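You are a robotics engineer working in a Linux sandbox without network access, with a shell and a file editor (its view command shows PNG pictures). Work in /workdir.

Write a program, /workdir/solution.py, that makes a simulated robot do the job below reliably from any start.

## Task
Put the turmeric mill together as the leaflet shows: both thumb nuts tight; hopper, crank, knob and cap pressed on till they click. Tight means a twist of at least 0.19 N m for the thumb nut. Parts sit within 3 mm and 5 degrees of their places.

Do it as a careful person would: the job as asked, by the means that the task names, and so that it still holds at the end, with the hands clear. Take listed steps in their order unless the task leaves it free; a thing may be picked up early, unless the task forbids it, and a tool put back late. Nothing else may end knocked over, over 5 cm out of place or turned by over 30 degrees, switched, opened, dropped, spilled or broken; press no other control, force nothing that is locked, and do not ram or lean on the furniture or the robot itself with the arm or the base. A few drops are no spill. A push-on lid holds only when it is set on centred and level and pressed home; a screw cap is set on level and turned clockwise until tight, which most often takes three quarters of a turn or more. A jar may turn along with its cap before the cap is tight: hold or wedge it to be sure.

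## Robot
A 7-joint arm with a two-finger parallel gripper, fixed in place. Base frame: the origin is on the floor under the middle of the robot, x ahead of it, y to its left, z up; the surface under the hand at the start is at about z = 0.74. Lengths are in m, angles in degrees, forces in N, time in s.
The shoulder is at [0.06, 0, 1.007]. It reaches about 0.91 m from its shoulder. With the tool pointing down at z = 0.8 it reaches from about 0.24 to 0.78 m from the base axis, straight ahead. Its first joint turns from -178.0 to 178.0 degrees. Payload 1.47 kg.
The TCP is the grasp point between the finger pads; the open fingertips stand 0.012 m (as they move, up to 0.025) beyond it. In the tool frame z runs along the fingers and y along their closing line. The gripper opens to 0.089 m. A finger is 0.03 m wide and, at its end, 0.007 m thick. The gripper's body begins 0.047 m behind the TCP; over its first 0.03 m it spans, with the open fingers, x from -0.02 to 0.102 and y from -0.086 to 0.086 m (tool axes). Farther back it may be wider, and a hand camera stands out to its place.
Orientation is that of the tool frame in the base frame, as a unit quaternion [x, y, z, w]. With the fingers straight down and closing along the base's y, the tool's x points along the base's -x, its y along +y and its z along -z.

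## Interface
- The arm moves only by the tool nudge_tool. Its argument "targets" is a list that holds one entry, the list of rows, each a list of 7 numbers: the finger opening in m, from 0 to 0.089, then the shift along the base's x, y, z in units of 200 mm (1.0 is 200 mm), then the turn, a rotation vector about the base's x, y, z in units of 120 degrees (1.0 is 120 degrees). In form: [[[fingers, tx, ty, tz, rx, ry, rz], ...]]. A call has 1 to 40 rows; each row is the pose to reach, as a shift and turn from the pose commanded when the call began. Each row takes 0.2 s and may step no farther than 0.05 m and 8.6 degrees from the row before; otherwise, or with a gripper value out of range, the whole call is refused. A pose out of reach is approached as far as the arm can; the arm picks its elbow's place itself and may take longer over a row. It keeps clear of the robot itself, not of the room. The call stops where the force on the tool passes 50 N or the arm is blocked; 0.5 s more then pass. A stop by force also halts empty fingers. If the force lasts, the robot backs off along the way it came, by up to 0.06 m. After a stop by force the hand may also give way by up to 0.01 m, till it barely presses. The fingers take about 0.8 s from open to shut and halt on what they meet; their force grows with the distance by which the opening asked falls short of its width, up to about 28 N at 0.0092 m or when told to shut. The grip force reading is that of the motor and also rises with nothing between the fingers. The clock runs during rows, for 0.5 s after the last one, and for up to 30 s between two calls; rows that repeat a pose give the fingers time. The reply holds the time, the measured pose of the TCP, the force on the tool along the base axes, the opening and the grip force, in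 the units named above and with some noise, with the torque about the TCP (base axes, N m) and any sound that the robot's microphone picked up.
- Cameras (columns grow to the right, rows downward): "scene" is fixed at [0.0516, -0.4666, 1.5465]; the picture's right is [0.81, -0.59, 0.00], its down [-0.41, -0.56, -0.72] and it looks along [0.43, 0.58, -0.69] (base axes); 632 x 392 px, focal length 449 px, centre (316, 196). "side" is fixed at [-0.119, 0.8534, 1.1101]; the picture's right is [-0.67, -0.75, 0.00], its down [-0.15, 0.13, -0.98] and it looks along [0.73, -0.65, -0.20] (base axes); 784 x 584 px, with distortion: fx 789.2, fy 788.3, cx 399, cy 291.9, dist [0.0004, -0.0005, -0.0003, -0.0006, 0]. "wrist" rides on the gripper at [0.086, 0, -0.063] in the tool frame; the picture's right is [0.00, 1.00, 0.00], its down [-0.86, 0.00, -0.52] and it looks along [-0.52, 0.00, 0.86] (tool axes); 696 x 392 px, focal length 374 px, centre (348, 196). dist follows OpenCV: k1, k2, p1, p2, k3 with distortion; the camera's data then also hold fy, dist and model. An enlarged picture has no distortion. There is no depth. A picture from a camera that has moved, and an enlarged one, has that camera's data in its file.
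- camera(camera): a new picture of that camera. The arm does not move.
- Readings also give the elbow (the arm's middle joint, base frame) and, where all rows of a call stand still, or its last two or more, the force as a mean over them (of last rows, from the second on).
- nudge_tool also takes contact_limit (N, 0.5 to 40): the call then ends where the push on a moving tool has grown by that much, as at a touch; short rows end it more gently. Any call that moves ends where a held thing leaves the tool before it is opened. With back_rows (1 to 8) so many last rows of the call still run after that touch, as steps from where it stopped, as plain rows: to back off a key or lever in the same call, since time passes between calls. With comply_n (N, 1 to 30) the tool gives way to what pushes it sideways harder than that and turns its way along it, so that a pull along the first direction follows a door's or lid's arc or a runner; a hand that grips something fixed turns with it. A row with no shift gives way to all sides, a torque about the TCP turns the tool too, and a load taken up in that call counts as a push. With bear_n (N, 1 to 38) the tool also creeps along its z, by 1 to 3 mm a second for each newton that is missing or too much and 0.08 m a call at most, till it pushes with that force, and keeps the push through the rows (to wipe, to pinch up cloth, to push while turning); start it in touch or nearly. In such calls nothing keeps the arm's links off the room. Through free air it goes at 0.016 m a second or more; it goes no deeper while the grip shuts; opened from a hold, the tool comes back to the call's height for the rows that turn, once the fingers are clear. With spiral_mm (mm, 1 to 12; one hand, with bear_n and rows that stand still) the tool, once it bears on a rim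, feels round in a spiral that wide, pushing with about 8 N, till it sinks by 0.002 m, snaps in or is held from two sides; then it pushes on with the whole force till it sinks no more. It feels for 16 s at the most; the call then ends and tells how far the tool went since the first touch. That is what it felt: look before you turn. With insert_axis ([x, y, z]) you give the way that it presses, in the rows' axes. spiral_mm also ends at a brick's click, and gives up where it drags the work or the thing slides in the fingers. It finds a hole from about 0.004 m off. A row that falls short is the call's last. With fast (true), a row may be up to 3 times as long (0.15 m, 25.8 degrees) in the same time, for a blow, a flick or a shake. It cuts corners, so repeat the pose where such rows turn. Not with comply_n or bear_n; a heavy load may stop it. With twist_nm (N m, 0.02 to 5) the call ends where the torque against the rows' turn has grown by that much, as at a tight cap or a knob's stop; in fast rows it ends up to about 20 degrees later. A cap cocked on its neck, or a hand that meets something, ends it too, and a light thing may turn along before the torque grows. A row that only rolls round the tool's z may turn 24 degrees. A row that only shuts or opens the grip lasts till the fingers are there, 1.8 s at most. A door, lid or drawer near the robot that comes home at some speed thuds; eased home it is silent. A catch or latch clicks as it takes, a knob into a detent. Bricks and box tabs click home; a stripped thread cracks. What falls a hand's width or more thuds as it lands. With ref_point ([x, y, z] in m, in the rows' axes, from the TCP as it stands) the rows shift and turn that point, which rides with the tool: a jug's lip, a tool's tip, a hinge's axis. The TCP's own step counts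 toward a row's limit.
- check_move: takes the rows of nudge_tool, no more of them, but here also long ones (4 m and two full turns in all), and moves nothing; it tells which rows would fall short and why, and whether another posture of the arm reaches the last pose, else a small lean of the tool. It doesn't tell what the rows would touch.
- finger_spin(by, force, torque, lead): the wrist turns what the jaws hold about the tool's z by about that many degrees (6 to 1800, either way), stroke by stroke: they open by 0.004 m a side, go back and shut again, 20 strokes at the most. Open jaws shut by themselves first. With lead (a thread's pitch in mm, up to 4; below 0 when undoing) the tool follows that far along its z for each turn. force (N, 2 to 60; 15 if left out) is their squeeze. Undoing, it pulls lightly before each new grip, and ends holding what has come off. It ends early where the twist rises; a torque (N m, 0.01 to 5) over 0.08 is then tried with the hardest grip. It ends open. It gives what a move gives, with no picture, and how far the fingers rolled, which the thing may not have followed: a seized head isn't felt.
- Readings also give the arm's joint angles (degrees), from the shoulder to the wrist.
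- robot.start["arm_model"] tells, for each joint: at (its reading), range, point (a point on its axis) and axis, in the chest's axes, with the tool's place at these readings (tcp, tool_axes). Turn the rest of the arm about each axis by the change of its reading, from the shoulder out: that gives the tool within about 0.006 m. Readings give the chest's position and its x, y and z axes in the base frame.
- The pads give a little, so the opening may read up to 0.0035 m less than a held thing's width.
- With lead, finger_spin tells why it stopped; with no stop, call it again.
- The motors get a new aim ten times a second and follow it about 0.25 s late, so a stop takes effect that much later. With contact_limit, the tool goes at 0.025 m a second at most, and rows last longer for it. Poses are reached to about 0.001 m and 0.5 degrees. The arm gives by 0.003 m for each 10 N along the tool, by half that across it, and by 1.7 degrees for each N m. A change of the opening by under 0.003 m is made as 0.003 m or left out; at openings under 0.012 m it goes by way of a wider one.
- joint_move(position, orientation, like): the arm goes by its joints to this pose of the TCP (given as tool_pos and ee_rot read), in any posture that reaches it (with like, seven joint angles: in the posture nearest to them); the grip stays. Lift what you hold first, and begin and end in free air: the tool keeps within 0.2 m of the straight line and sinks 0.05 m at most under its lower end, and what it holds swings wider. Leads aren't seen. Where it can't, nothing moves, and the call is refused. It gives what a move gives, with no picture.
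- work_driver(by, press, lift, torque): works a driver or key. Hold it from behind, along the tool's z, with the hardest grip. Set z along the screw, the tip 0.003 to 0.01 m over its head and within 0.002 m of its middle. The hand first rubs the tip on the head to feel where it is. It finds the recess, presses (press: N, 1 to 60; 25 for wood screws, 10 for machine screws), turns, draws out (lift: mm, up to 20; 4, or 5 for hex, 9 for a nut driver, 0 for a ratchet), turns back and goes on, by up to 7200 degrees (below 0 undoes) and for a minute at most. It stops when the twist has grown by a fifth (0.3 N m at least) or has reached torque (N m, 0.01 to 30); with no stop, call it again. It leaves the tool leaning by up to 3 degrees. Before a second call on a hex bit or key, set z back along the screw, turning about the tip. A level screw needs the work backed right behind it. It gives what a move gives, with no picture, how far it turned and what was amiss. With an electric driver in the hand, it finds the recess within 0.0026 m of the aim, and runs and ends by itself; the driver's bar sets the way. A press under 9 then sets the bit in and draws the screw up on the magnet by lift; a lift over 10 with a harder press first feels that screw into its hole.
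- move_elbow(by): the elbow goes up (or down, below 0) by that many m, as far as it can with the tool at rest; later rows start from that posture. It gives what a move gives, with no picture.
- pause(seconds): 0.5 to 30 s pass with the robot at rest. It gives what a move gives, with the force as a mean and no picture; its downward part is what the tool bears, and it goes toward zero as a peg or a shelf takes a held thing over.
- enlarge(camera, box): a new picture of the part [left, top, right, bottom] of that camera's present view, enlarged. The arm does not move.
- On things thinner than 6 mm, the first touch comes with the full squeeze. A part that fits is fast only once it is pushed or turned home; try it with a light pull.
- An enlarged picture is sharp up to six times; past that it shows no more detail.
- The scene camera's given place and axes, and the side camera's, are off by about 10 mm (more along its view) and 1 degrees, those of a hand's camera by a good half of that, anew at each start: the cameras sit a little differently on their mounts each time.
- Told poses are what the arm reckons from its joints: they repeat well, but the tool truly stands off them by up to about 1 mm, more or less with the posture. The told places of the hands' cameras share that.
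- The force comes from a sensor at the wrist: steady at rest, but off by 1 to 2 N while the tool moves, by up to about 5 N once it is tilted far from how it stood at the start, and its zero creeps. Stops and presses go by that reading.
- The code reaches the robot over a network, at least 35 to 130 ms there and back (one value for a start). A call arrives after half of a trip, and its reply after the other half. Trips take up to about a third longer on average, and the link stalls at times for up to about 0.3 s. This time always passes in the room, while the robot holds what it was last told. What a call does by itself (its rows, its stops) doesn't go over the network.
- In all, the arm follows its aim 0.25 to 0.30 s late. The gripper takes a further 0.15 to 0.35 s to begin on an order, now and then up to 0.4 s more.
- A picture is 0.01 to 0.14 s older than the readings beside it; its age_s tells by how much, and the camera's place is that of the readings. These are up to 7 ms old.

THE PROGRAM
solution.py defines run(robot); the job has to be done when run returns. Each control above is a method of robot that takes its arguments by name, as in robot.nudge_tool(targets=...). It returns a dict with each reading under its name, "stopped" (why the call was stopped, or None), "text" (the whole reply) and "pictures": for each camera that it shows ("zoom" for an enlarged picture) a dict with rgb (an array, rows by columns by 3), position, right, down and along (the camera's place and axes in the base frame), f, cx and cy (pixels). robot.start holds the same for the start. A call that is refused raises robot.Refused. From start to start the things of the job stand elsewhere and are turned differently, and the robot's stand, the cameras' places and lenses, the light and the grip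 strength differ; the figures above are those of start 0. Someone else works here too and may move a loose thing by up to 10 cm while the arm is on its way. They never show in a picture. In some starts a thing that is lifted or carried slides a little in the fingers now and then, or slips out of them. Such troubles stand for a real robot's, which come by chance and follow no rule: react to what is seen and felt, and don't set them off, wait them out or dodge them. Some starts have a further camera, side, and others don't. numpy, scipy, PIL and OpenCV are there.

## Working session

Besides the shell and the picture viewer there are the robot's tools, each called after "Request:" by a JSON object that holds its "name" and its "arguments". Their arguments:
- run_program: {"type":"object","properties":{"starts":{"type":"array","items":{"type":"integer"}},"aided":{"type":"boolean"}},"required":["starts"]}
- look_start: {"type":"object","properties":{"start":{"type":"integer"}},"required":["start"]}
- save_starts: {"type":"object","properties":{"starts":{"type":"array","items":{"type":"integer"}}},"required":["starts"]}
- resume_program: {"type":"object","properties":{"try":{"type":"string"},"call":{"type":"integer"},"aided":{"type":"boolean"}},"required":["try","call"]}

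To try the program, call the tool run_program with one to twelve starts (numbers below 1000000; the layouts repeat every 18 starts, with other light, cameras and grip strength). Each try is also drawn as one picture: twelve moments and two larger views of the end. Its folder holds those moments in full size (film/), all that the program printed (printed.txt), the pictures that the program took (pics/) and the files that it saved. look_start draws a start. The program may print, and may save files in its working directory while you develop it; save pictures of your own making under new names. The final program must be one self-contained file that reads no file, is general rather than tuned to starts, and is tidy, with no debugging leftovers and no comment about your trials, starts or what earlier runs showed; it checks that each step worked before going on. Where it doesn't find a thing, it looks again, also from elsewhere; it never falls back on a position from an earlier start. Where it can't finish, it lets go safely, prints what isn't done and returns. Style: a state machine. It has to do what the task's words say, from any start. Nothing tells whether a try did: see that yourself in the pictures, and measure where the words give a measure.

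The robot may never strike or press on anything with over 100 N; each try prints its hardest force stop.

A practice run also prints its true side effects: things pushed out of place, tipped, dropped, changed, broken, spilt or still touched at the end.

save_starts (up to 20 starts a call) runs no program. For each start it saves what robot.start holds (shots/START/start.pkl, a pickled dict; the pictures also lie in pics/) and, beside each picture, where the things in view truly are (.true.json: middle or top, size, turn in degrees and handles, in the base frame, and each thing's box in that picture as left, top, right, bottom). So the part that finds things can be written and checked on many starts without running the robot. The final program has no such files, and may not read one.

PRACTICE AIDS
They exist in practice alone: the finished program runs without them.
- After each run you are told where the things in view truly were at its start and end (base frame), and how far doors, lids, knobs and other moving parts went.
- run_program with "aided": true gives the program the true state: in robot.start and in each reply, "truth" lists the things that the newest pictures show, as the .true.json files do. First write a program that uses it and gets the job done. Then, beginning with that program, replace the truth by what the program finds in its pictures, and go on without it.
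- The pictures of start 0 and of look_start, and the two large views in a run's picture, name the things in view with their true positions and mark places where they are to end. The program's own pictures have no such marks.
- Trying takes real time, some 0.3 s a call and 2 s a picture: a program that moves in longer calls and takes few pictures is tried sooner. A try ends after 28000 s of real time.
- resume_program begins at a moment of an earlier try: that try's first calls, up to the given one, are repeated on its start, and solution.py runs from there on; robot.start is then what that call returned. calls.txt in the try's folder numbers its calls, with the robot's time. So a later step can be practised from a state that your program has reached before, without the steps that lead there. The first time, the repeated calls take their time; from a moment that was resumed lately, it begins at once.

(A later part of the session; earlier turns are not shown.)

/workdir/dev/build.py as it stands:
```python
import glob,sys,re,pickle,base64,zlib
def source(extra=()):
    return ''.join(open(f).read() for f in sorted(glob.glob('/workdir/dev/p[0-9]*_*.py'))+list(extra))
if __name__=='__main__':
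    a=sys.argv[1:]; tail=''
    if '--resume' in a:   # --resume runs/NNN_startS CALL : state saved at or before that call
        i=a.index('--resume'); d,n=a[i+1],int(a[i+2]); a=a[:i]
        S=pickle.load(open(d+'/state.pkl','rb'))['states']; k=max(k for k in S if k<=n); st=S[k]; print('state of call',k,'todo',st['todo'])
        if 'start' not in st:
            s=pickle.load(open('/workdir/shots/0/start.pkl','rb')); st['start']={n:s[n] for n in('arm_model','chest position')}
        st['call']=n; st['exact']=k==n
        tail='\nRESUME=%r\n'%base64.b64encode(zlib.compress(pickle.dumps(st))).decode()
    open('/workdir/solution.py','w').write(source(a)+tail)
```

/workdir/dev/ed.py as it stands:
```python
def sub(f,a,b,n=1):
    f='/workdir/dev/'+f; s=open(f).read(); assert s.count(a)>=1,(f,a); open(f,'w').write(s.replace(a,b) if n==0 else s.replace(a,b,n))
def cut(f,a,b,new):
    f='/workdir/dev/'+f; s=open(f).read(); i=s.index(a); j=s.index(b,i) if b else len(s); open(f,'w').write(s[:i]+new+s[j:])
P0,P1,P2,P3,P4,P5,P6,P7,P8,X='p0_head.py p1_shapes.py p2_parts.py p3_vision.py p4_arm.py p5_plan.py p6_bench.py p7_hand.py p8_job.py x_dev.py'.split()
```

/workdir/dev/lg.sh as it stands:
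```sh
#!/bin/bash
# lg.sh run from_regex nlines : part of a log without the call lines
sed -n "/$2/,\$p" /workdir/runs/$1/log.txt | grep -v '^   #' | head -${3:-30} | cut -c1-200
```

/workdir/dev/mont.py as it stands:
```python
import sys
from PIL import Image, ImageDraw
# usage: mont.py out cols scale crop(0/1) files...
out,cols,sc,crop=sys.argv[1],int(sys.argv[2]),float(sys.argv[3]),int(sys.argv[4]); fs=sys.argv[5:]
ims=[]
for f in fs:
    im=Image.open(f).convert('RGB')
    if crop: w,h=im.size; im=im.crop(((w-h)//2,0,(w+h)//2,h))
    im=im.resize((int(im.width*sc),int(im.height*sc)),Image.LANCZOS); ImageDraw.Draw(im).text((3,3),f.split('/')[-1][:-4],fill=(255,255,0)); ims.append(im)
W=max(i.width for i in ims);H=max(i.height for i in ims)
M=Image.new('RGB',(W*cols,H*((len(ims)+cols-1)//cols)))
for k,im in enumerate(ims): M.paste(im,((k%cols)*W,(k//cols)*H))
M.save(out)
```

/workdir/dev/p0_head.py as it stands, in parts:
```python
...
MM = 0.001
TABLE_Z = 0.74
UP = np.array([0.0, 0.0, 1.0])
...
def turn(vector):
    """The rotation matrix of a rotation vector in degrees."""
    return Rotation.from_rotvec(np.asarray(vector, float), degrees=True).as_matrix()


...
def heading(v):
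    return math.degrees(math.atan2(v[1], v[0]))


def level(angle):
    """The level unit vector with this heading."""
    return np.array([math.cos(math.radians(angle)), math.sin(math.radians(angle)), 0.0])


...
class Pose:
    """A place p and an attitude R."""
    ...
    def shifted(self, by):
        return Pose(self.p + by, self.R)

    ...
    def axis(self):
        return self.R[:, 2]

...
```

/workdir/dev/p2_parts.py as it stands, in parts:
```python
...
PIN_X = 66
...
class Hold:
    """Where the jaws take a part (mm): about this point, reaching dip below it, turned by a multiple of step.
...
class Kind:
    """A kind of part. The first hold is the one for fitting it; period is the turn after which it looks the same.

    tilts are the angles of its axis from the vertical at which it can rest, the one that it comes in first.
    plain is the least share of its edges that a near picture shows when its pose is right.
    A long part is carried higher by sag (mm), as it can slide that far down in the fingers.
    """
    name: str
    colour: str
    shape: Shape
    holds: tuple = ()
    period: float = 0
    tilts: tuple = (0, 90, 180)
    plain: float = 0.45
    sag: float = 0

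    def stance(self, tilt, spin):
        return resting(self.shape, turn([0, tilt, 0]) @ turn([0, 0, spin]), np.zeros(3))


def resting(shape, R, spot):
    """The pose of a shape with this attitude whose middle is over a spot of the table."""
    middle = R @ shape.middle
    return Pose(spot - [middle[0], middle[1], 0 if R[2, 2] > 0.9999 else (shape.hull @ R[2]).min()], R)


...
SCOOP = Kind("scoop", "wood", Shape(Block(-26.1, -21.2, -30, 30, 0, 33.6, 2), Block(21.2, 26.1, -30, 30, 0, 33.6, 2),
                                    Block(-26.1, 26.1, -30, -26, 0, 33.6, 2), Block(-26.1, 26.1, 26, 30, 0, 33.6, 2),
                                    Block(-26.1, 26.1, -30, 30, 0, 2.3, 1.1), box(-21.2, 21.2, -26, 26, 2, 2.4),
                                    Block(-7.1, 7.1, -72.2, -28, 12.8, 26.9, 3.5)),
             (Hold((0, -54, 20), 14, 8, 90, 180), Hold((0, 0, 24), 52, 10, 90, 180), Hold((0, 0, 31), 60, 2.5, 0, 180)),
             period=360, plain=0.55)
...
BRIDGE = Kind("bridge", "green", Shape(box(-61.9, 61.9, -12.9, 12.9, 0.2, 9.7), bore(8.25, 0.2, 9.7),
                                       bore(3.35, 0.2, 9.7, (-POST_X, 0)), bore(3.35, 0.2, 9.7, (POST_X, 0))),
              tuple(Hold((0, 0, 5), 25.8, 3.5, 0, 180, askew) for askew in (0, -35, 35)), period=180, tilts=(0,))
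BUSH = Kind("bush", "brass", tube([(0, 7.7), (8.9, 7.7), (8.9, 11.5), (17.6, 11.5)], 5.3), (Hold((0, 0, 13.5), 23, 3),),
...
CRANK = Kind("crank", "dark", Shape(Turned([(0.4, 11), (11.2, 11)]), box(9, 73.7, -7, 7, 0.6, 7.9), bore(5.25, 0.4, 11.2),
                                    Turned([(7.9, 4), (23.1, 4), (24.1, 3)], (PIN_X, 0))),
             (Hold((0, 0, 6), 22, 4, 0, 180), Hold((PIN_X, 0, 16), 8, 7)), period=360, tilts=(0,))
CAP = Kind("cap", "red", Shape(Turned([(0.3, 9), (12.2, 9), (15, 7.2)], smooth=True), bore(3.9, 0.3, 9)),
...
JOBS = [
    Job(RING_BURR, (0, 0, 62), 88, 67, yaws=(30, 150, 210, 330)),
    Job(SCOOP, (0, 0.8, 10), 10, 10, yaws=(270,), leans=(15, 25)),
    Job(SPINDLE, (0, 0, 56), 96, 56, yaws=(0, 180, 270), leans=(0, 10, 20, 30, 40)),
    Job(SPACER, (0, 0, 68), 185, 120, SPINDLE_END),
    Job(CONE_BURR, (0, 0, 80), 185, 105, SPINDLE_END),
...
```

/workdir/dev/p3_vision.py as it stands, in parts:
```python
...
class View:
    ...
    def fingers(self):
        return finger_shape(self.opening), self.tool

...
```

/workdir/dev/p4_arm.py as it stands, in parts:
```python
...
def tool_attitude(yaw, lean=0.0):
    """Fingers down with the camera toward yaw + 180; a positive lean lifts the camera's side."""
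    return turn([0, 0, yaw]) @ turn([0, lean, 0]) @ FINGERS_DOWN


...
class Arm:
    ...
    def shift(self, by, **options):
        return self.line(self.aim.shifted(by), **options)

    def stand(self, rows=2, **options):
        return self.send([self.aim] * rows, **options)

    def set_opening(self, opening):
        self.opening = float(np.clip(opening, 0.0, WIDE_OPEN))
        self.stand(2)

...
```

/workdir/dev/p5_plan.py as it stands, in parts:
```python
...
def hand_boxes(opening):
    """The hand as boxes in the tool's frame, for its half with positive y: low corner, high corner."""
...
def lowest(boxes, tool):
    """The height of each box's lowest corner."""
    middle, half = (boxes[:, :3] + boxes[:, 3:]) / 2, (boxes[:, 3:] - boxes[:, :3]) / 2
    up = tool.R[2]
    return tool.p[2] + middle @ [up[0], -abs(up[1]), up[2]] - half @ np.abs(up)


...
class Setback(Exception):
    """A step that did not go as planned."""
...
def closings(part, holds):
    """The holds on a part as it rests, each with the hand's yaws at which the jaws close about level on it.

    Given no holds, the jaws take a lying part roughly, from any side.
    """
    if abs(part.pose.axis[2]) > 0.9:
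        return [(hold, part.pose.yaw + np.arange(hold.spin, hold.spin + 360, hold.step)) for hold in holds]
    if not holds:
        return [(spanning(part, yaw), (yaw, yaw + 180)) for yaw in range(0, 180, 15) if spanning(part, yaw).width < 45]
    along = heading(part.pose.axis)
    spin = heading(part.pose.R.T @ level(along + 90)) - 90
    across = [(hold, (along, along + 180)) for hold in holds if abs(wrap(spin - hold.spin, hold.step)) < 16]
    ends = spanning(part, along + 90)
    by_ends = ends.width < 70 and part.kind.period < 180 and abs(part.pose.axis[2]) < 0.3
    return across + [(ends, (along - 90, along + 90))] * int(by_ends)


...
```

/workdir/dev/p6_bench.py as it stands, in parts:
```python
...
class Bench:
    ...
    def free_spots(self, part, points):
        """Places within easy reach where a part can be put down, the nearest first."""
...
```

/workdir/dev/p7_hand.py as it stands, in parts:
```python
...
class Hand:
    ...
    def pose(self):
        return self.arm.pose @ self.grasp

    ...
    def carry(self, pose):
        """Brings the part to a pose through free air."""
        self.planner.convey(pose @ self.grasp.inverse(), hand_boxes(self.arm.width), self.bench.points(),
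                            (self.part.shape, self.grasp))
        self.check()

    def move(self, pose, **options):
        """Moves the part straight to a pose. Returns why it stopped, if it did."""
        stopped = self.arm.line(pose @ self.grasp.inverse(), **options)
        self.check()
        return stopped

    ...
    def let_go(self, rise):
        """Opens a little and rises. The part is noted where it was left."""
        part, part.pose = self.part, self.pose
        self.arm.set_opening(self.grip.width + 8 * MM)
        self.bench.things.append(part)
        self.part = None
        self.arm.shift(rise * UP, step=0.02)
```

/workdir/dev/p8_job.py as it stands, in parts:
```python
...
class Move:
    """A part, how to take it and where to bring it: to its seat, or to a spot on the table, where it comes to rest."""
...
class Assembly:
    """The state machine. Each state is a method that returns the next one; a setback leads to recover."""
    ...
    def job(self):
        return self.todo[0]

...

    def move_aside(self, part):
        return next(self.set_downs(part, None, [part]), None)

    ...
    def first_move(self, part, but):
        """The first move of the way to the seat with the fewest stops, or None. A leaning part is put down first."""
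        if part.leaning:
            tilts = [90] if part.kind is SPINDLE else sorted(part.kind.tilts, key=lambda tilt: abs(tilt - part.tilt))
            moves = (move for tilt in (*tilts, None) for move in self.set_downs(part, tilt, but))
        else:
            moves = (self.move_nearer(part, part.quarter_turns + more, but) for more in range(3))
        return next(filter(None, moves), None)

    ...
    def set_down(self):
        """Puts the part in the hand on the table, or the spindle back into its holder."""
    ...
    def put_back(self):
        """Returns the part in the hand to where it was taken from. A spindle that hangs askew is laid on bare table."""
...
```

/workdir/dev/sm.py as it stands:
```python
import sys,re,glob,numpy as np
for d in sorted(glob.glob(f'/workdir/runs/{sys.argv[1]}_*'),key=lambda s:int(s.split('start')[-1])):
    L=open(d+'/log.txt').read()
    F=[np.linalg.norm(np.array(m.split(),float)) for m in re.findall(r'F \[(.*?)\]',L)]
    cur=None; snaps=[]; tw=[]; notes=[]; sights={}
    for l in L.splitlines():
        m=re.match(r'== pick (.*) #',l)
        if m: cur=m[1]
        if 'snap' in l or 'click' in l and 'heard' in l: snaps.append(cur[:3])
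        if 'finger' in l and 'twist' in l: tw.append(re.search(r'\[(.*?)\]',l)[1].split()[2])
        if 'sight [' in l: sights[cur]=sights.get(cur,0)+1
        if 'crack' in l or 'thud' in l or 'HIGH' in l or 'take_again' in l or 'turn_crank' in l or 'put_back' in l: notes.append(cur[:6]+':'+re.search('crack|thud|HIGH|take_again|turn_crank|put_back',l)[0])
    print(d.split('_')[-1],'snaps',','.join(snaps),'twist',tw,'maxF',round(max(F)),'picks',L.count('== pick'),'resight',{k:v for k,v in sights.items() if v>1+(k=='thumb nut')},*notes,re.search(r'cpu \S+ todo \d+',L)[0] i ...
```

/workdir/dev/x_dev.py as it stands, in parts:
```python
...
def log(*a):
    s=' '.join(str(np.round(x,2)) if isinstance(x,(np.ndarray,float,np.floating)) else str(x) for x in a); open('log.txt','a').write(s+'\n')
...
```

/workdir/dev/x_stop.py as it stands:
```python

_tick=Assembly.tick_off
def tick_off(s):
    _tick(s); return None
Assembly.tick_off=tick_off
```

```bash
cd /workdir; python3 dev/sm.py 042 | cut -c1-170; bash dev/lg.sh 042_start52 'pick bridge' 22; sed -n 172,225p dev/p2_parts.py
```

```text
start46 snaps hop,cra,cap,kno twist ['144.3', '143.4'] maxF 30 picks 18 resight {} cpu 63.25 todo 0
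start47 snaps hop,cra,cap,kno twist ['145.1', '143.5'] maxF 30 picks 24 resight {} knob:thud knob:turn_crank cpu 91.61 todo 0
start48 snaps hop,cra,cap,kno twist ['144.5', '145.5'] maxF 35 picks 23 resight {'ring burr': 2, 'thumb nut': 3} ring b:HIGH auger:thud cpu 94.65 todo 0
start49 snaps hop,cra,cap,kno twist ['145.8', '146.4'] maxF 32 picks 19 resight {} thumb :HIGH knob:turn_crank cpu 83.0 todo 0
start50 snaps hop,cra,cap,kno twist ['146.4', '145.5'] maxF 26 picks 16 resight {} cpu 56.07 todo 0
start51 snaps hop,cra,cap,kno twist ['146.1', '144.2'] maxF 24 picks 17 resight {} knob:turn_crank cpu 64.38 todo 0
start52 snaps hop twist [] maxF 24 picks 18 resight {} ring b:thud bridge:thud cpu 87.91 todo 8
start53 snaps hop,cra,cap,kno twist ['143.7', '145.8'] maxF 30 picks 18 resight {} knob:turn_crank cpu 66.83 todo 0
start54 snaps hop,cra,cap,kno twist ['146.8', '144.7'] maxF 25 picks 20 resight {} thumb :HIGH cpu 80.36 todo 0
start55 snaps hop,cra,cap,kno twist ['145.6', '145.3'] maxF 27 picks 18 resight {} knob:turn_crank cpu 66.12 todo 0
start56 snaps hop,cra,cap,kno twist ['143.8', '144.1'] maxF 29 picks 21 resight {'ring burr': 2} knob:turn_crank cpu 73.58 todo 0
start57 snaps hop,cra,cap,kno twist ['145.1', '144.4'] maxF 35 picks 18 resight {} knob:turn_crank cpu 67.6 todo 0
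== pick bridge #240 t 388.9 [0.532, -0.245, 0.74] tilt 0 lean 0 cost 0.57 seat
  found [ 0.05 -0.08 -0.14] [ 0.  0. -0.] 0.59 s036
  lower_in bridge #249 t 402.2
  route 1 34 z 68 cpu 0.12
!! recover the arm was stopped on its way (stopped in row 29: the held thing left the tool; the commanded pose is now the measured one) #250 408.4 [ 52.7 116.5 212.6]
  search bridge #252 t 411.4
  stock + bridge(0.74,-0.02)0.30 -  s037
  stock + crank(0.72,-0.46)0.79 - crank(0.72,-0.46)0.50 s038
  study bridge #288 [0.741, -0.024, 0.757] tilt 0 -> 98 LEANING 0.62 s039
== pick bridge #288 t 464.2 [0.736, -0.025, 0.758] tilt 98 lean 0 cost 3.89 [ 0.58 -0.27  0.76]
!! recover what the fingers met is not as wide as the bridge #295 484.2 [ 50.3 123.5  11.5]
  study bridge #303 [0.741, -0.024, 0.757] tilt 98 -> 98 LEANING 0.58 s040
== pick bridge #303 t 496.0 [0.736, -0.025, 0.758] tilt 98 lean 0 cost 4.07 [ 0.58 -0.27  0.76]
!! recover what the fingers met is not as wide as the bridge #310 511.6 [ 50.  123.2  13.5]
  study bridge #319 [0.741, -0.023, 0.757] tilt 98 -> 98 LEANING 0.6 s041
== pick bridge #319 t 522.6 [0.736, -0.024, 0.758] tilt 98 lean -30 cost 7.14 [ 0.58 -0.27  0.76]
!! recover what the fingers met is not as wide as the bridge #326 538.1 [ 55.8 123.2  20.2]
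  study bridge #336 [0.741, -0.023, 0.757] tilt 98 -> 98 LEANING 0.6 s042
== pick bridge #336 t 550.3 [0.736, -0.025, 0.758] tilt 98 lean 30 cost 7.16 [ 0.58 -0.27  0.76]
!! recover what the fingers met is not as wide as the bridge #343 565.7 [ 43.1 123.   20.5]
  study bridge #352 [0.74, -0.024, 0.755] tilt 98 -> 96 LEANING 0.59 s043
== pick bridge #352 t 577.2 [0.735, -0.026, 0.755] tilt 96 lean 30 cost 7.46 [ 0.58 -0.27  0.76]
def quarter_turns(kind, tilt):
    """How often a part has to be turned and put down till it stands upright. The spindle is turned in the hand."""
    return 0 if kind is SPINDLE else round(tilt / 90)


@dataclass(eq=False)
class Thing:
    """Something on the table or on the mill, and how surely it was seen.

    A thing is studied once it was seen from near by and from two sides. A leaning one rests on something else.
    """
    kind: Kind
    pose: Pose
    score: float = 1.0
    loose: bool = True
    studied: bool = False
    leaning: bool = False

    @property
    def shape(self):
        return self.kind.shape

    @property
    def points(self):
        return self.pose.outer(self.shape.hull)

    @property
    def middle(self):
        return self.pose.outer(self.shape.middle)

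    @property
    def tilt(self):
        return angle_between(self.pose.axis, UP)

    @property
    def turns(self):
        """Whether a turn about the vertical shows."""
        return bool(self.kind.period) or abs(self.pose.axis[2]) < 0.9

    @property
    def trust(self):
        return self.score + 0.25 * self.studied

    @property
    def quarter_turns(self):
        return quarter_turns(self.kind, self.tilt)

    def like(self, other):
        """Of the poses in which it would look the same, the one that is turned most like another."""
        spin = turn_vector(self.pose.R.T @ other.R)[2]
        return self.pose @ upright(np.zeros(3), spin - wrap(spin, self.kind.period or 1))

    def at(self, pose):
        return Thing(self.kind, pose, self.score)
```

```bash
cd /workdir && python3 dev/mont.py /tmp/m.png 2 0.8 0 runs/042_start52/s037* runs/042_start52/s039*; sed -n '/pick bridge #288/,/#296/p' runs/042_start52/log.txt | cut -c1-140 | head -6; grep -n "thud" runs/042_start52/log.txt | cut -c1-140
```

```text
== pick bridge #288 t 464.2 [0.736, -0.025, 0.758] tilt 98 lean 0 cost 3.89 [ 0.58 -0.27  0.76]
   #293 nudge_ 5 t 481.1 [ 50.3 123.7  12.6] F [-0.6  0.2  0.3] w 39.3  
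!! recover what the fingers met is not as wide as the bridge #295 484.2 [ 50.3 123.5  11.5]
  study bridge #303 [0.741, -0.024, 0.757] tilt 98 -> 98 LEANING 0.58 s040
== pick bridge #303 t 496.0 [0.736, -0.025, 0.758] tilt 98 lean 0 cost 4.07 [ 0.58 -0.27  0.76]
   #308 nudge_ 5 t 508.3 [ 49.9 123.2  13.4] F [-0.5  0.6  0.1] w 55.6  
10:   #47 nudge_ t 84.3 [ -48.5 -157.7  126.2] F [-0.1 -0.2  0.2] w 23.9 stopped in row 6: the held thing left the tool; the commande {'hear
100:   #250 nudge_ t 408.4 [ 52.7 116.5 212.6] F [-0.4  0.1 -0.3] w 13.3 stopped in row 29: the held thing left the tool; the command {'hear
```

View /tmp/m.png

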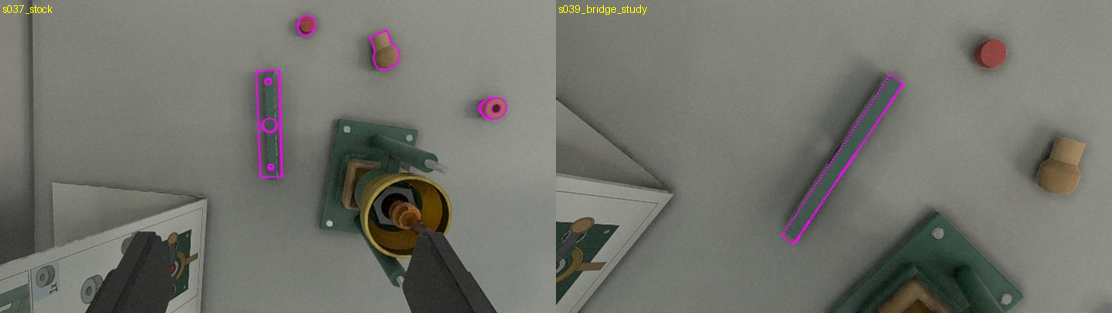

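```bash
cd /workdir && cp -r dev /tmp/dev_042 && python3 - <<'EOF'
exec(open('/workdir/dev/ed.py').read())
sub(P2,'''    A long part is carried higher by sag (mm), as it can slide that far down in the fingers.
''','''    A long part is carried higher by sag (mm), as it can slide that far down in the fingers.
    A flat bar has two more holds, for when it has rolled onto its edge or its back.
''')
sub(P2,'''    sag: float = 0

    def stance''','''    sag: float = 0
    bar_holds: tuple = ()

    def stance''')
sub(P2,'''for askew in (0, -35, 35)), period=180, tilts=(0,))''','''for askew in (0, -35, 35)), period=180, tilts=(0,),
              bar_holds=(Hold((0, 0, 5), 9.5, 4), Hold((0, 0, 5), 25.8, 3.5)))''')
sub(P2,'''Hold((PIN_X, 0, 16), 8, 7)), period=360, tilts=(0,))''','''Hold((PIN_X, 0, 16), 8, 7)), period=360, tilts=(0,),
             bar_holds=(Hold((35, 0, 4), 7.3, 4), Hold((35, 0, 4), 14, 4)))''')
sub(P2,'''    @property
    def trust(self):''','''    @property
    def rolled(self):
        """Whether it is a bar that lies on its edge or its back."""
        return bool(self.kind.bar_holds) and self.tilt > 45 and abs(self.pose.R[2, 0]) < 0.5

    @property
    def trust(self):''')
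sub(P5,'''    if abs(part.pose.axis[2]) > 0.9:
        return [(hold, part''','''    if part.rolled:
        return [(part.kind.bar_holds[int(part.tilt > 135)], (part.pose.yaw, part.pose.yaw + 180))]
    if abs(part.pose.axis[2]) > 0.9:
        return [(hold, part''')
sub(P8,'''    def move_aside(self, part):''','''    def roll_backs(self, part, but):
        """Yields moves that roll a bar toward its foot: the hand lets it go tipped sideways, and it settles from there."""
        points = self.bench.points(*but)
        grips = self.planner.grips(part, (), range(-30, 46, 15), points)
        for grip, spot, yaw, roll in itertools.product(grips, self.bench.free_spots(part, points),
                                                       (-180, -135, -225, -90, -270), (45, -45)):
            R, further = (turn(angle * level(yaw)) @ tool_attitude(yaw, grip.lean) @ grip.tool.R.T
                          for angle in (roll, 2 * roll))
            goal = resting(part.shape, R, spot)
            low = lowest(hand_boxes(grip.opening), goal @ grip.tool).min()
            goal = goal.shifted(max(TABLE_Z + 7 * MM - low, 0) * UP)
            strain = self.planner.strain(goal @ grip.tool, grip.opening, points, 0.06)
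            if R[2, 2] > part.pose.axis[2] + 0.2 and strain is not None and strain < 2.5:
                yield Move(part, grip, goal, resting(part.shape, further, spot))

    def move_aside(self, part):''')
sub(P8,'''        if part.leaning:
            tilts = [90]''','''        if part.rolled:
            moves = self.roll_backs(part, but)
        elif part.leaning:
            tilts = [90]''')
sub(P7,'''        """Opens a little and rises. The part is noted where it was left."""''','''        """Opens a little and rises; a finger that lies under the part is drawn out first. Notes where the part was left."""''')
sub(P7,'''        self.part = None
        self.arm.shift(rise''','''        self.part = None
        if abs(self.arm.aim.R[2, 1]) > 0.5:
            self.arm.shift(-0.03 * self.arm.aim.axis, step=0.005)
        self.arm.shift(rise''')
EOF
grep -n "def yaw" -A4 dev/p0_head.py; python3 dev/build.py dev/x_dev.py dev/x_stop.py --resume runs/042_start52 288
```

```text
101:    def yaw(self):
102-        return heading(self.R[:, 0])
103-
104-
105-def upright(p, yaw=0.0):
state of call 288 todo 8
```

Request:
{"name": "resume_program", "arguments": {"try": "042_start52", "call": 288}}

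```text
start 52: the program ran to its end; ended at 964 s after 280 calls; force stops 0; side effects: none; picture: runs/043_start52/film.png
truly, at the start (base frame, m): catch scoop middle [0.631, 0.24, 0.757], turned 22.0 degrees; six-sided ring burr middle [0.433, 0.081, 0.757], turned -32.0 degrees; mill spindle middle [0.74, 0.285, 0.808], turned -84.0 degrees; brass spacer middle [0.53, 0.308, 0.746], turned 39.0 degrees; cone burr middle [0.701, 0.089, 0.753], turned -105.0 degrees; feed auger middle [0.471, -0.01, 0.75], turned -122.0 degrees; bearing bridge middle [0.532, -0.246, 0.745], turned -53.0 degrees; flanged bush middle [0.494, -0.081, 0.749], turned -18.0 degrees; fineness ring middle [0.76, -0.244, 0.745], turned -171.0 degrees; brass hopper middle [0.741, 0.005, 0.762], turned 129.0 degrees; thumb nut middle [0.408, -0.239, 0.747], turned -66.0 degrees; thumb nut middle [0.811, -0.283, 0.747], turned -3.0 degrees; mill crank middle [0.724, -0.463, 0.752], turned 13.0 degrees; crank knob middle [0.631, -0.125, 0.753], turned -59.0 degrees; red spindle cap middle [0.72, -0.141, 0.747], turned -135.0 degrees; lemon scent wick middle [0.538, -0.5, 0.758], turned -90.0 degrees
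truly, at the end (base frame, m): catch scoop middle [0.597, 0.025, 0.767], turned -90.0 degrees; six-sided ring burr middle [0.618, 0.025, 0.819], turned 29.0 degrees; mill spindle middle [0.618, 0.025, 0.86], turned -18.0 degrees; brass spacer middle [0.618, 0.025, 0.814], turned 136.0 degrees; cone burr middle [0.618, 0.025, 0.833], turned -1.0 degrees; feed auger middle [0.618, 0.025, 0.857], turned -71.0 degrees; bearing bridge middle [0.586, -0.278, 0.753], turned -180.0 degrees; flanged bush middle [0.494, -0.081, 0.749], turned -18.0 degrees; fineness ring middle [0.76, -0.244, 0.745], turned -171.0 degrees; brass hopper middle [0.618, 0.025, 0.842], turned -140.0 degrees; thumb nut middle [0.408, -0.239, 0.747], turned -66.0 degrees; thumb nut middle [0.811, -0.283, 0.747], turned -3.0 degrees; mill crank middle [0.724, -0.463, 0.752], turned 13.0 degrees; crank knob middle [0.631, -0.125, 0.753], turned -59.0 degrees; red spindle cap middle [0.72, -0.141, 0.747], turned -135.0 degrees; lemon scent wick middle [0.538, -0.5, 0.758], turned -90.0 degrees
! 586 bridge the bridge slipped out of the fingers
! 962 bridge the bridge could not be brought to its place
Stopped: the bridge could not be brought to its place. Not done: bridge, bush, thumb nut, thumb nut, fineness ring, crank, cap, knob.
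```

```bash
cd /workdir && cut -c1-170 runs/043_start52/log.txt | head -24; python3 dev/mont.py /tmp/m.png 2 0.8 0 $(ls runs/043_start52/s00[1-4]*)
```

```text
== pick bridge #289 t 464.4 [0.736, -0.025, 0.758] tilt 98 lean 0 cost 3.92 [ 0.59 -0.27  0.76]
   #294 nudge_ 5 t 472.7 [ 50.  123.5  13. ] F [-0.4  0.2  0.2] w 25.5  
  set_down bridge #296 t 475.6
  route 1 21 z 80 cpu 0.07
  inhand [0.38 0.61 0.  ] [0. 0. 0.] 0.45  [298.5 -32.   35. ] s001
   #299 nudge_ 2 t 482.7 [297.6 -32.3  19.2] F [ 1.2 -0.7 -3.4] w 9.9  
  study bridge #309 [0.587, -0.256, 0.753] tilt 8 -> 91 LEANING 0.65 s002
== pick bridge #309 t 496.4 [0.587, -0.251, 0.753] tilt 91 lean 0 cost 3.58 [ 0.59 -0.26  0.76]
   #314 nudge_ 5 t 511.6 [282.  -31.3   9.2] F [-0.3  0.4  0.1] w 26.0  
  set_down bridge #316 t 514.7
  route 1 10 z 75 cpu 0.03
   #317 nudge_ t 517.4 [290.  -32.9  34.7] F [-2.6  3.9  2.5] w 9.9  
  inhand [-0.16 -0.68  0.  ] [-0.  0. -0.] 0.79  [289.5 -33.   34.3] s003
   #319 nudge_ 2 t 519.3 [290.4 -32.7  18.7] F [-2.7  3.7  2.8] w 9.9  
   #320 nudge_ t 520.5 [290.4 -32.7  18.8] F [-2.7  3.7  4.2] w 17.9  
   #321 nudge_ t 522.6 [275.3 -32.6  40.6] F [-2.7  3.8  4. ] w 17.9  
   #322 nudge_ t 524.0 [275.2 -32.2  86. ] F [-2.7  3.5  4.2] w 17.9  
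   #323 nudge_ t 526.1 [266.2 -32.2  95.1] F [-2.8  3.5  4.1] w 88.9  
  study bridge #329 [0.586, -0.274, 0.753] tilt 1 -> 91 LEANING 0.58 s004
== pick bridge #329 t 533.1 [0.586, -0.269, 0.753] tilt 91 lean 0 cost 3.59 [ 0.59 -0.26  0.76]
   #334 nudge_ 5 t 547.7 [299.9 -32.3   8.7] F [-0.3  0.4  0.3] w 25.2  
  set_down bridge #336 t 550.6
  route 1 10 z 75 cpu 0.03
   #337 nudge_ t 553.3 [290.2 -32.4  34.4] F [-2.8  3.7  2.7] w 9.9  
```

View /tmp/m.png

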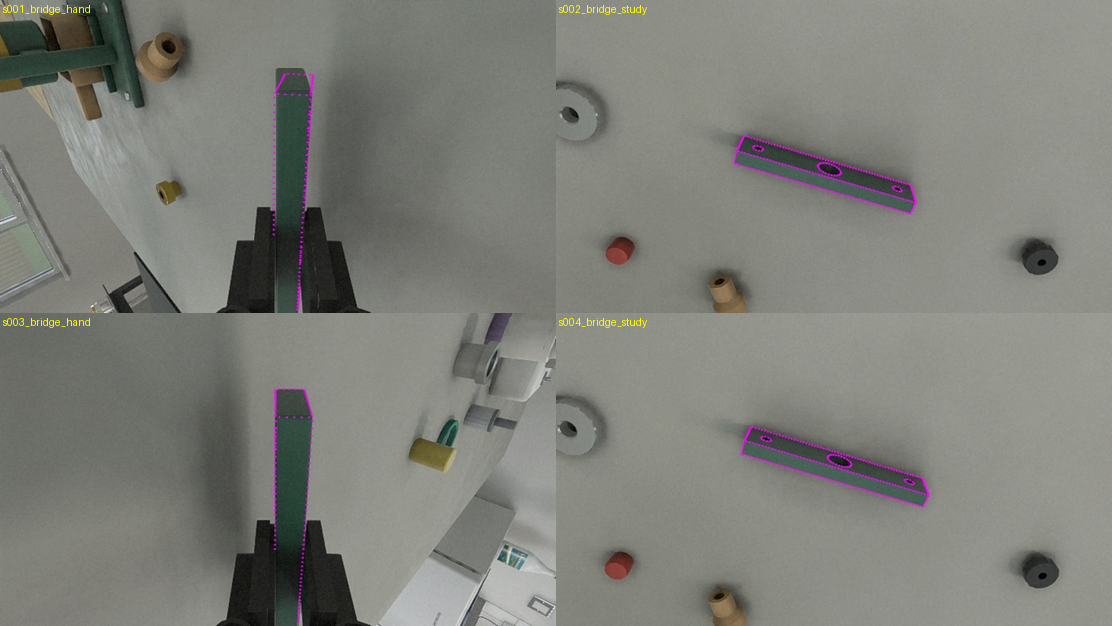

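```bash
cd /workdir && python3 - <<'EOF'
exec(open('/workdir/dev/ed.py').read())
sub(P2,'Hold((0, 0, 5), 9.5, 4)','Hold((0, 0, 5), 9.5, 2)')
sub(P2,'Hold((35, 0, 4), 7.3, 4)','Hold((35, 0, 4), 7.3, 1)')
sub(P8,'(45, -45)):','(40, -40)):')
sub(P8,'''            goal = resting(part.shape, R, spot)
            low = lowest(hand_boxes(grip.opening), goal @ grip.tool).min()
            goal = goal.shifted(max(TABLE_Z + 7 * MM - low, 0) * UP)
            strain = self.planner.strain(goal @ grip.tool, grip.opening, points, 0.06)
''','''            goal, opening = resting(part.shape, R, spot), grip.width + 8 * MM
            goal = goal.shifted(max(spot[2] - lowest(hand_boxes(opening), goal @ grip.tool).min(), 0) * UP)
            strain = self.planner.strain(goal @ grip.tool, opening, points, 0.06)
''')
EOF
python3 dev/build.py dev/x_dev.py dev/x_stop.py --resume runs/042_start52 288
```

```text
state of call 288 todo 8
```

Request:
{"name": "resume_program", "arguments": {"try": "042_start52", "call": 288}}

```text
start 52: the program ran to its end; ended at 528 s after 42 calls; force stops 0; side effects: none; picture: runs/044_start52/film.png
truly, at the start (base frame, m): catch scoop middle [0.631, 0.24, 0.757], turned 22.0 degrees; six-sided ring burr middle [0.433, 0.081, 0.757], turned -32.0 degrees; mill spindle middle [0.74, 0.285, 0.808], turned -84.0 degrees; brass spacer middle [0.53, 0.308, 0.746], turned 39.0 degrees; cone burr middle [0.701, 0.089, 0.753], turned -105.0 degrees; feed auger middle [0.471, -0.01, 0.75], turned -122.0 degrees; bearing bridge middle [0.532, -0.246, 0.745], turned -53.0 degrees; flanged bush middle [0.494, -0.081, 0.749], turned -18.0 degrees; fineness ring middle [0.76, -0.244, 0.745], turned -171.0 degrees; brass hopper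 middle [0.741, 0.005, 0.762], turned 129.0 degrees; thumb nut middle [0.408, -0.239, 0.747], turned -66.0 degrees; thumb nut middle [0.811, -0.283, 0.747], turned -3.0 degrees; mill crank middle [0.724, -0.463, 0.752], turned 13.0 degrees; crank knob middle [0.631, -0.125, 0.753], turned -59.0 degrees; red spindle cap middle [0.72, -0.141, 0.747], turned -135.0 degrees; lemon scent wick middle [0.538, -0.5, 0.758], turned -90.0 degrees
truly, at the end (base frame, m): catch scoop middle [0.597, 0.025, 0.767], turned -90.0 degrees; six-sided ring burr middle [0.618, 0.025, 0.819], turned 29.0 degrees; mill spindle middle [0.618, 0.025, 0.86], turned -18.0 degrees; cone burr middle [0.618, 0.025, 0.833], turned -1.0 degrees; feed auger middle [0.618, 0.025, 0.857], turned -71.0 degrees; bearing bridge middle [0.619, 0.025, 0.879], turned -90.0 degrees; flanged bush middle [0.494, -0.081, 0.749], turned -18.0 degrees; fineness ring middle [0.76, -0.244, 0.745], turned -171.0 degrees; brass hopper middle [0.618, 0.025, 0.842], turned -140.0 degrees; thumb nut middle [0.408, -0.239, 0.747], turned -66.0 degrees; thumb nut middle [0.811, -0.283, 0.747], turned -3.0 degrees; mill crank middle [0.724, -0.463, 0.752], turned 13.0 degrees; crank knob middle [0.631, -0.125, 0.753], turned -59.0 degrees; red spindle cap middle [0.72, -0.141, 0.747], turned -135.0 degrees; spindle holder middle [0.739, 0.286, 0.755], turned -84.0 degrees; mill leaflet middle [0.898, 0.289, 0.873], turned -88.0 degrees
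```

```bash
cd /workdir
cat > dev/x_toss.py <<'EOF'

import random
PLAN=[CRANK,CRANK,CRANK,BRIDGE,CRANK,SCOOP,SCOOP]
def nextjob(s):
    s.setbacks=s.approaches=0; s.planner.failed=[]
    k=LAST['plan'][0] if LAST['plan'] else None
    s.todo=[next(j for j in JOBS if j.kind is k)] if k else []
_survey=Assembly.survey
def survey(s):
    _survey(s); LAST['plan']=list(PLAN); LAST['tossed']=False; nextjob(s); return s.choose
Assembly.survey=survey
def toss(s):
    rnd=LAST.setdefault('rnd',random.Random(int(s.robot.start['pictures']['wrist']['rgb'].sum())))
    hand=s.hand; part=hand.part
    if LAST['tossed']:
        print('OK',part.kind.name,s.setbacks,s.approaches,end='; '); log('RECOVERED',part.kind.name,s.setbacks,s.approaches)
        LAST['plan'].pop(0); LAST['tossed']=False
        if not LAST['plan'] or LAST['plan'][0] is not part.kind:
            s.put_back(); s.set_down(); nextjob(s); return s.choose if s.todo else None
        nextjob(s)
    spot=s.bench.free_spots(part,s.bench.points())[0]
    h=rnd.uniform(.04,.09) if part.kind is SCOOP else rnd.uniform(.08,.18)
    R=tool_attitude(heading(spot)-180+rnd.uniform(-60,60),s.move.grip.lean)
    R=turn(rnd.uniform(-35,35)*level(rnd.uniform(0,180)))@R
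    hand.carry(Pose(spot+h*UP,R@hand.grasp.R))
    LAST['tossed']=True; log('TOSS',part.kind.name,round(h,2))
    s.arm.set_opening(s.move.grip.width+.008); s.arm.stand(4); s.arm.shift(.01*UP)
    raise Setback('tossed')
Assembly.lower_in=Assembly.slide_in=toss
_give=Assembly.give_up
def give_up(s):
    print('FAIL',s.job.kind.name,s.trouble[:40],end='; '); log('FAILED',s.job.kind.name,s.trouble); k=s.job.kind
    if s.hand.holds: s.put_back(); s.set_down()
    LAST['plan']=[p for p in LAST['plan'] if p is not k]; LAST['tossed']=False; nextjob(s); return s.choose if s.todo else None
Assembly.give_up=give_up
_print=print
def print(*a,**k):
    if a and a[0]!='!': _print(*a,**k)
EOF
python3 dev/build.py dev/x_dev.py dev/x_toss.py
```

```text
(no output)
```

Request:
{"name": "run_program", "arguments": {"starts": [2,7,10,14]}}

```text
start 2: the program ran to its end; ended at 757 s after 447 calls; force stops 0; side effects: mill bridge was dropped, not set down; mill crank was dropped, not set down; picture: runs/045_start2/film.png
truly, at the start (base frame, m): catch scoop middle [0.71, 0.231, 0.757], turned 73.0 degrees; six-sided ring burr middle [0.592, 0.187, 0.757], turned 41.0 degrees; mill spindle middle [0.648, 0.345, 0.808], turned -90.0 degrees; brass spacer middle [0.749, 0.37, 0.746], turned 42.0 degrees; cone burr middle [0.553, 0.371, 0.753], turned 151.0 degrees; feed auger middle [0.532, 0.101, 0.75], turned 14.0 degrees; bearing bridge middle [0.554, -0.328, 0.745], turned -31.0 degrees; flanged bush middle [0.485, 0.107, 0.749], turned -61.0 degrees; fineness ring middle [0.67, -0.352, 0.745], turned 146.0 degrees; brass hopper middle [0.549, -0.164, 0.762], turned -10.0 degrees; thumb nut middle [0.453, -0.241, 0.747], turned -95.0 degrees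; thumb nut middle [0.416, 0.033, 0.747], turned 33.0 degrees; mill crank middle [0.672, -0.06, 0.752], turned -61.0 degrees; crank knob middle [0.737, -0.212, 0.753], turned 32.0 degrees; red spindle cap middle [0.531, 0.036, 0.747], turned 0.0 degrees
truly, at the end (base frame, m): catch scoop middle [0.386, 0.296, 0.757], turned -119.0 degrees; six-sided ring burr middle [0.592, 0.187, 0.757], turned 41.0 degrees; mill spindle middle [0.648, 0.345, 0.808], turned -90.0 degrees; brass spacer middle [0.749, 0.37, 0.746], turned 42.0 degrees; cone burr middle [0.553, 0.371, 0.753], turned 151.0 degrees; feed auger middle [0.518, 0.265, 0.75], turned 75.0 degrees; bearing bridge middle [0.562, -0.337, 0.745], turned 23.0 degrees; flanged bush middle [0.461, 0.18, 0.749], turned -75.0 degrees; fineness ring middle [0.67, -0.352, 0.745], turned 146.0 degrees; brass hopper middle [0.622, -0.214, 0.762], turned -8.0 degrees; thumb nut middle [0.453, -0.241, 0.747], turned -95.0 degrees; thumb nut middle [0.416, 0.033, 0.747], turned 33.0 degrees; mill crank middle [0.52, -0.097, 0.752], turned -120.0 degrees; crank knob middle [0.737, -0.212, 0.753], turned 32.0 degrees; red spindle cap middle [0.499, 0.001, 0.747], turned 0.0 degrees; spindle holder middle [0.648, 0.345, 0.755], turned -90.0 degrees
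OK crank 1 5; OK crank 1 2; OK crank 1 2; OK bridge 1 3; OK crank 1 6; OK scoop 1 10; OK scoop 1 6;

start 7: the program ran to its end; ended at 762 s after 470 calls; force stops 0; side effects: mill crank was dropped, not set down; picture: runs/045_start7/film.png
truly, at the start (base frame, m): catch scoop middle [0.445, 0.01, 0.757], turned 115.0 degrees; six-sided ring burr middle [0.606, -0.061, 0.757], turned 78.0 degrees; mill spindle middle [0.572, 0.381, 0.808], turned -72.0 degrees; brass spacer middle [0.31, 0.258, 0.746], turned 126.0 degrees; cone burr middle [0.465, 0.298, 0.753], turned -156.0 degrees; feed auger middle [0.595, 0.554, 0.75], turned 166.0 degrees; bearing bridge middle [0.671, 0.242, 0.745], turned 96.0 degrees; flanged bush middle [0.712, -0.231, 0.749], turned 87.0 degrees; fineness ring middle [0.568, -0.252, 0.745], turned -66.0 degrees; brass hopper middle [0.556, -0.163, 0.762], turned 111.0 degrees; thumb nut middle [0.415, 0.228, 0.747], turned -5.0 degrees; thumb nut middle [0.544, -0.312, 0.747], turned 5.0 degrees; mill crank middle [0.437, -0.333, 0.752], turned -55.0 degrees; crank knob middle [0.42, -0.092, 0.753], turned -47.0 degrees; red spindle cap middle [0.887, -0.127, 0.747], turned 109.0 degrees; spindle holder middle [0.572, 0.381, 0.755], turned -72.0 degrees
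truly, at the end (base frame, m): catch scoop middle [0.418, -0.256, 0.757], turned -55.0 degrees; six-sided ring burr middle [0.606, -0.061, 0.757], turned 78.0 degrees; mill spindle middle [0.572, 0.381, 0.808], turned -72.0 degrees; brass spacer middle [0.31, 0.258, 0.746], turned 126.0 degrees; cone burr middle [0.465, 0.298, 0.753], turned -156.0 degrees; feed auger middle [0.595, 0.554, 0.75], turned 166.0 degrees; bearing bridge middle [0.602, 0.224, 0.745], turned -10.0 degrees; flanged bush middle [0.712, -0.231, 0.749], turned 87.0 degrees; fineness ring middle [0.568, -0.252, 0.745], turned -66.0 degrees; brass hopper middle [0.556, -0.163, 0.762], turned 111.0 degrees; thumb nut middle [0.415, 0.228, 0.747], turned -5.0 degrees; thumb nut middle [0.544, -0.312, 0.747], turned 5.0 degrees; mill crank middle [0.473, -0.465, 0.752], turned 78.0 degrees; crank knob middle [0.42, -0.092, 0.753], turned -47.0 degrees; red spindle cap middle [0.887, -0.127, 0.747], turned 109.0 degrees; lemon scent wick middle [0.538, -0.45, 0.758], turned -90.0 degrees
OK crank 1 4; OK crank 2 4; OK crank 1 2; OK bridge 1 3; OK crank 3 8; OK scoop 1 3; OK scoop 2 12;

start 10: the program ran to its end; ended at 801 s after 477 calls; force stops 0; side effects: none; picture: runs/045_start10/film.png
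truly, at the start (base frame, m): catch scoop middle [0.554, 0.329, 0.757], turned 78.0 degrees; six-sided ring burr middle [0.436, 0.009, 0.757], turned 116.0 degrees; mill spindle middle [0.589, 0.109, 0.808], turned -82.0 degrees; brass spacer middle [0.529, 0.179, 0.746], turned 2.0 degrees; cone burr middle [0.683, 0.124, 0.753], turned 117.0 degrees; feed auger middle [0.664, 0.202, 0.75], turned 67.0 degrees; bearing bridge middle [0.4, -0.411, 0.745], turned 103.0 degrees; flanged bush middle [0.71, -0.168, 0.749], turned -165.0 degrees; fineness ring middle [0.511, -0.263, 0.745], turned -166.0 degrees; brass hopper middle [0.64, -0.446, 0.762], turned -155.0 degrees; thumb nut middle [0.794, -0.27, 0.747], turned -30.0 degrees; thumb nut middle [0.796, -0.073, 0.747], turned -128.0 degrees; mill crank middle [0.415, -0.138, 0.752], turned 81.0 degrees; crank knob middle [0.561, -0.153, 0.753], turned -5.0 degrees; red spindle cap middle [0.728, 0.015, 0.747], turned 5.0 degrees; spindle holder middle [0.589, 0.109, 0.755], turned -82.0 degrees
truly, at the end (base frame, m): 
OK crank 1 5; OK crank 1 12; OK crank 1 2; OK bridge 1 3; OK crank 1 6; OK scoop 1 6; OK scoop 1 4;

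start 14: the program ran to its end; ended at 467 s after 306 calls; force stops 0; side effects: none; picture: runs/045_start14/film.png
truly, at the start (base frame, m): catch scoop middle [0.49, 0.404, 0.757], turned -176.0 degrees; six-sided ring burr middle [0.451, 0.249, 0.757], turned -149.0 degrees; mill spindle middle [0.681, 0.439, 0.808], turned -84.0 degrees; brass spacer middle [0.595, 0.409, 0.746], turned 53.0 degrees; cone burr middle [0.715, 0.28, 0.753], turned 13.0 degrees; feed auger middle [0.53, 0.299, 0.75], turned 3.0 degrees; bearing bridge middle [0.721, -0.313, 0.745], turned 51.0 degrees; flanged bush middle [0.532, 0.072, 0.749], turned 12.0 degrees; fineness ring middle [0.464, -0.004, 0.745], turned 31.0 degrees; brass hopper middle [0.531, -0.161, 0.762], turned -52.0 degrees; thumb nut middle [0.723, 0.09, 0.747], turned -20.0 degrees; thumb nut middle [0.41, 0.099, 0.747], turned -69.0 degrees; mill crank middle [0.757, -0.032, 0.752], turned 84.0 degrees; crank knob middle [0.665, -0.038, 0.753], turned 91.0 degrees; red spindle cap middle [0.462, -0.282, 0.747], turned 153.0 degrees
truly, at the end (base frame, m): catch scoop middle [0.456, 0.398, 0.757], turned -58.0 degrees; six-sided ring burr middle [0.451, 0.249, 0.757], turned -149.0 degrees; mill spindle middle [0.681, 0.439, 0.808], turned -84.0 degrees; brass spacer middle [0.595, 0.409, 0.746], turned 53.0 degrees; cone burr middle [0.715, 0.28, 0.753], turned 13.0 degrees; feed auger middle [0.53, 0.299, 0.75], turned 3.0 degrees; bearing bridge middle [0.514, -0.336, 0.745], turned -43.0 degrees; flanged bush middle [0.532, 0.072, 0.749], turned 12.0 degrees; fineness ring middle [0.464, -0.004, 0.745], turned 31.0 degrees; brass hopper middle [0.531, -0.161, 0.762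], turned -52.0 degrees; thumb nut middle [0.723, 0.09, 0.747], turned -20.0 degrees; thumb nut middle [0.41, 0.099, 0.747], turned -69.0 degrees; mill crank middle [0.296, -0.26, 0.752], turned 142.0 degrees; crank knob middle [0.665, -0.038, 0.753], turned 91.0 degrees; red spindle cap middle [0.462, -0.282, 0.747], turned 153.0 degrees; spindle holder middle [0.681, 0.439, 0.755], turned -84.0 degrees
OK crank 1 3; OK crank 1 2; OK crank 1 2; OK bridge 1 3; OK crank 1 4; OK scoop 1 3; OK scoop 1 4;
```

```bash
cd /workdir; for s in 2 7 10 14; do echo "-- $s"; grep -E 'TOSS|== pick|!!|RECOV' runs/045_start$s/log.txt | grep -v tossed | sed -E 's/== pick ([a-z ]+) #.*tilt ([0-9]+) lean (-?[0-9]+) cost [0-9.]+ (seat|\[).*/\1:\2\4/; s/!! recover (.{34}).*/!(\1)/; s/TOSS.*/|/; s/RECOVERED.*//' | tr -d '[' | paste -sd' ' | sed 's/seat/*/g; s/crank/cr/g; s/scoop/sc/g'; done
```

```text
-- 2
cr:0* | cr:78 cr:0*  | cr:0*  | cr:0*  bridge:0* | bridge:0*  cr:0* | cr:0 cr:0*  bush:0 cap:0 auger:0 sc:0 sc:0 sc:0* | sc:0*  | sc:180 sc:90 sc:0* 
-- 7
cr:0* cr:0* | cr:0*  !(the arm was stopped on its way (st) cr:0* | cr:0*  | cr:0*  bridge:0* | bridge:0*  cr:0* | cr:0* !(the cr slipped out of the finge) cr:0* !(the cr slipped out of the finge) cr:0*  sc:0* | sc:0*  | sc:90 sc:90 sc:180 sc:90 !(the sc slipped out of the finge) sc:90 sc:0* 
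-- 10
cr:0* | cr:93 cr:0*  | cr:13 cr:14 cr:13 cr:164 cr:91 cr:0*  | cr:0*  bridge:0* | bridge:0*  cr:0* | cr:91 cr:0*  ring burr:0 sc:0* | sc:90 sc:0*  | sc:90 sc:0* 
-- 14
cr:0* | cr:0*  | cr:0*  | cr:0*  bridge:0* | bridge:0*  cr:0* | cr:0*  sc:0* | sc:0*  | sc:90 sc:0* 
```

```bash
cd /workdir && awk 'length>125{print FILENAME": "FNR": "length}' dev/p*.py; python3 dev/build.py dev/x_dev.py
```

```text
(no output)
```

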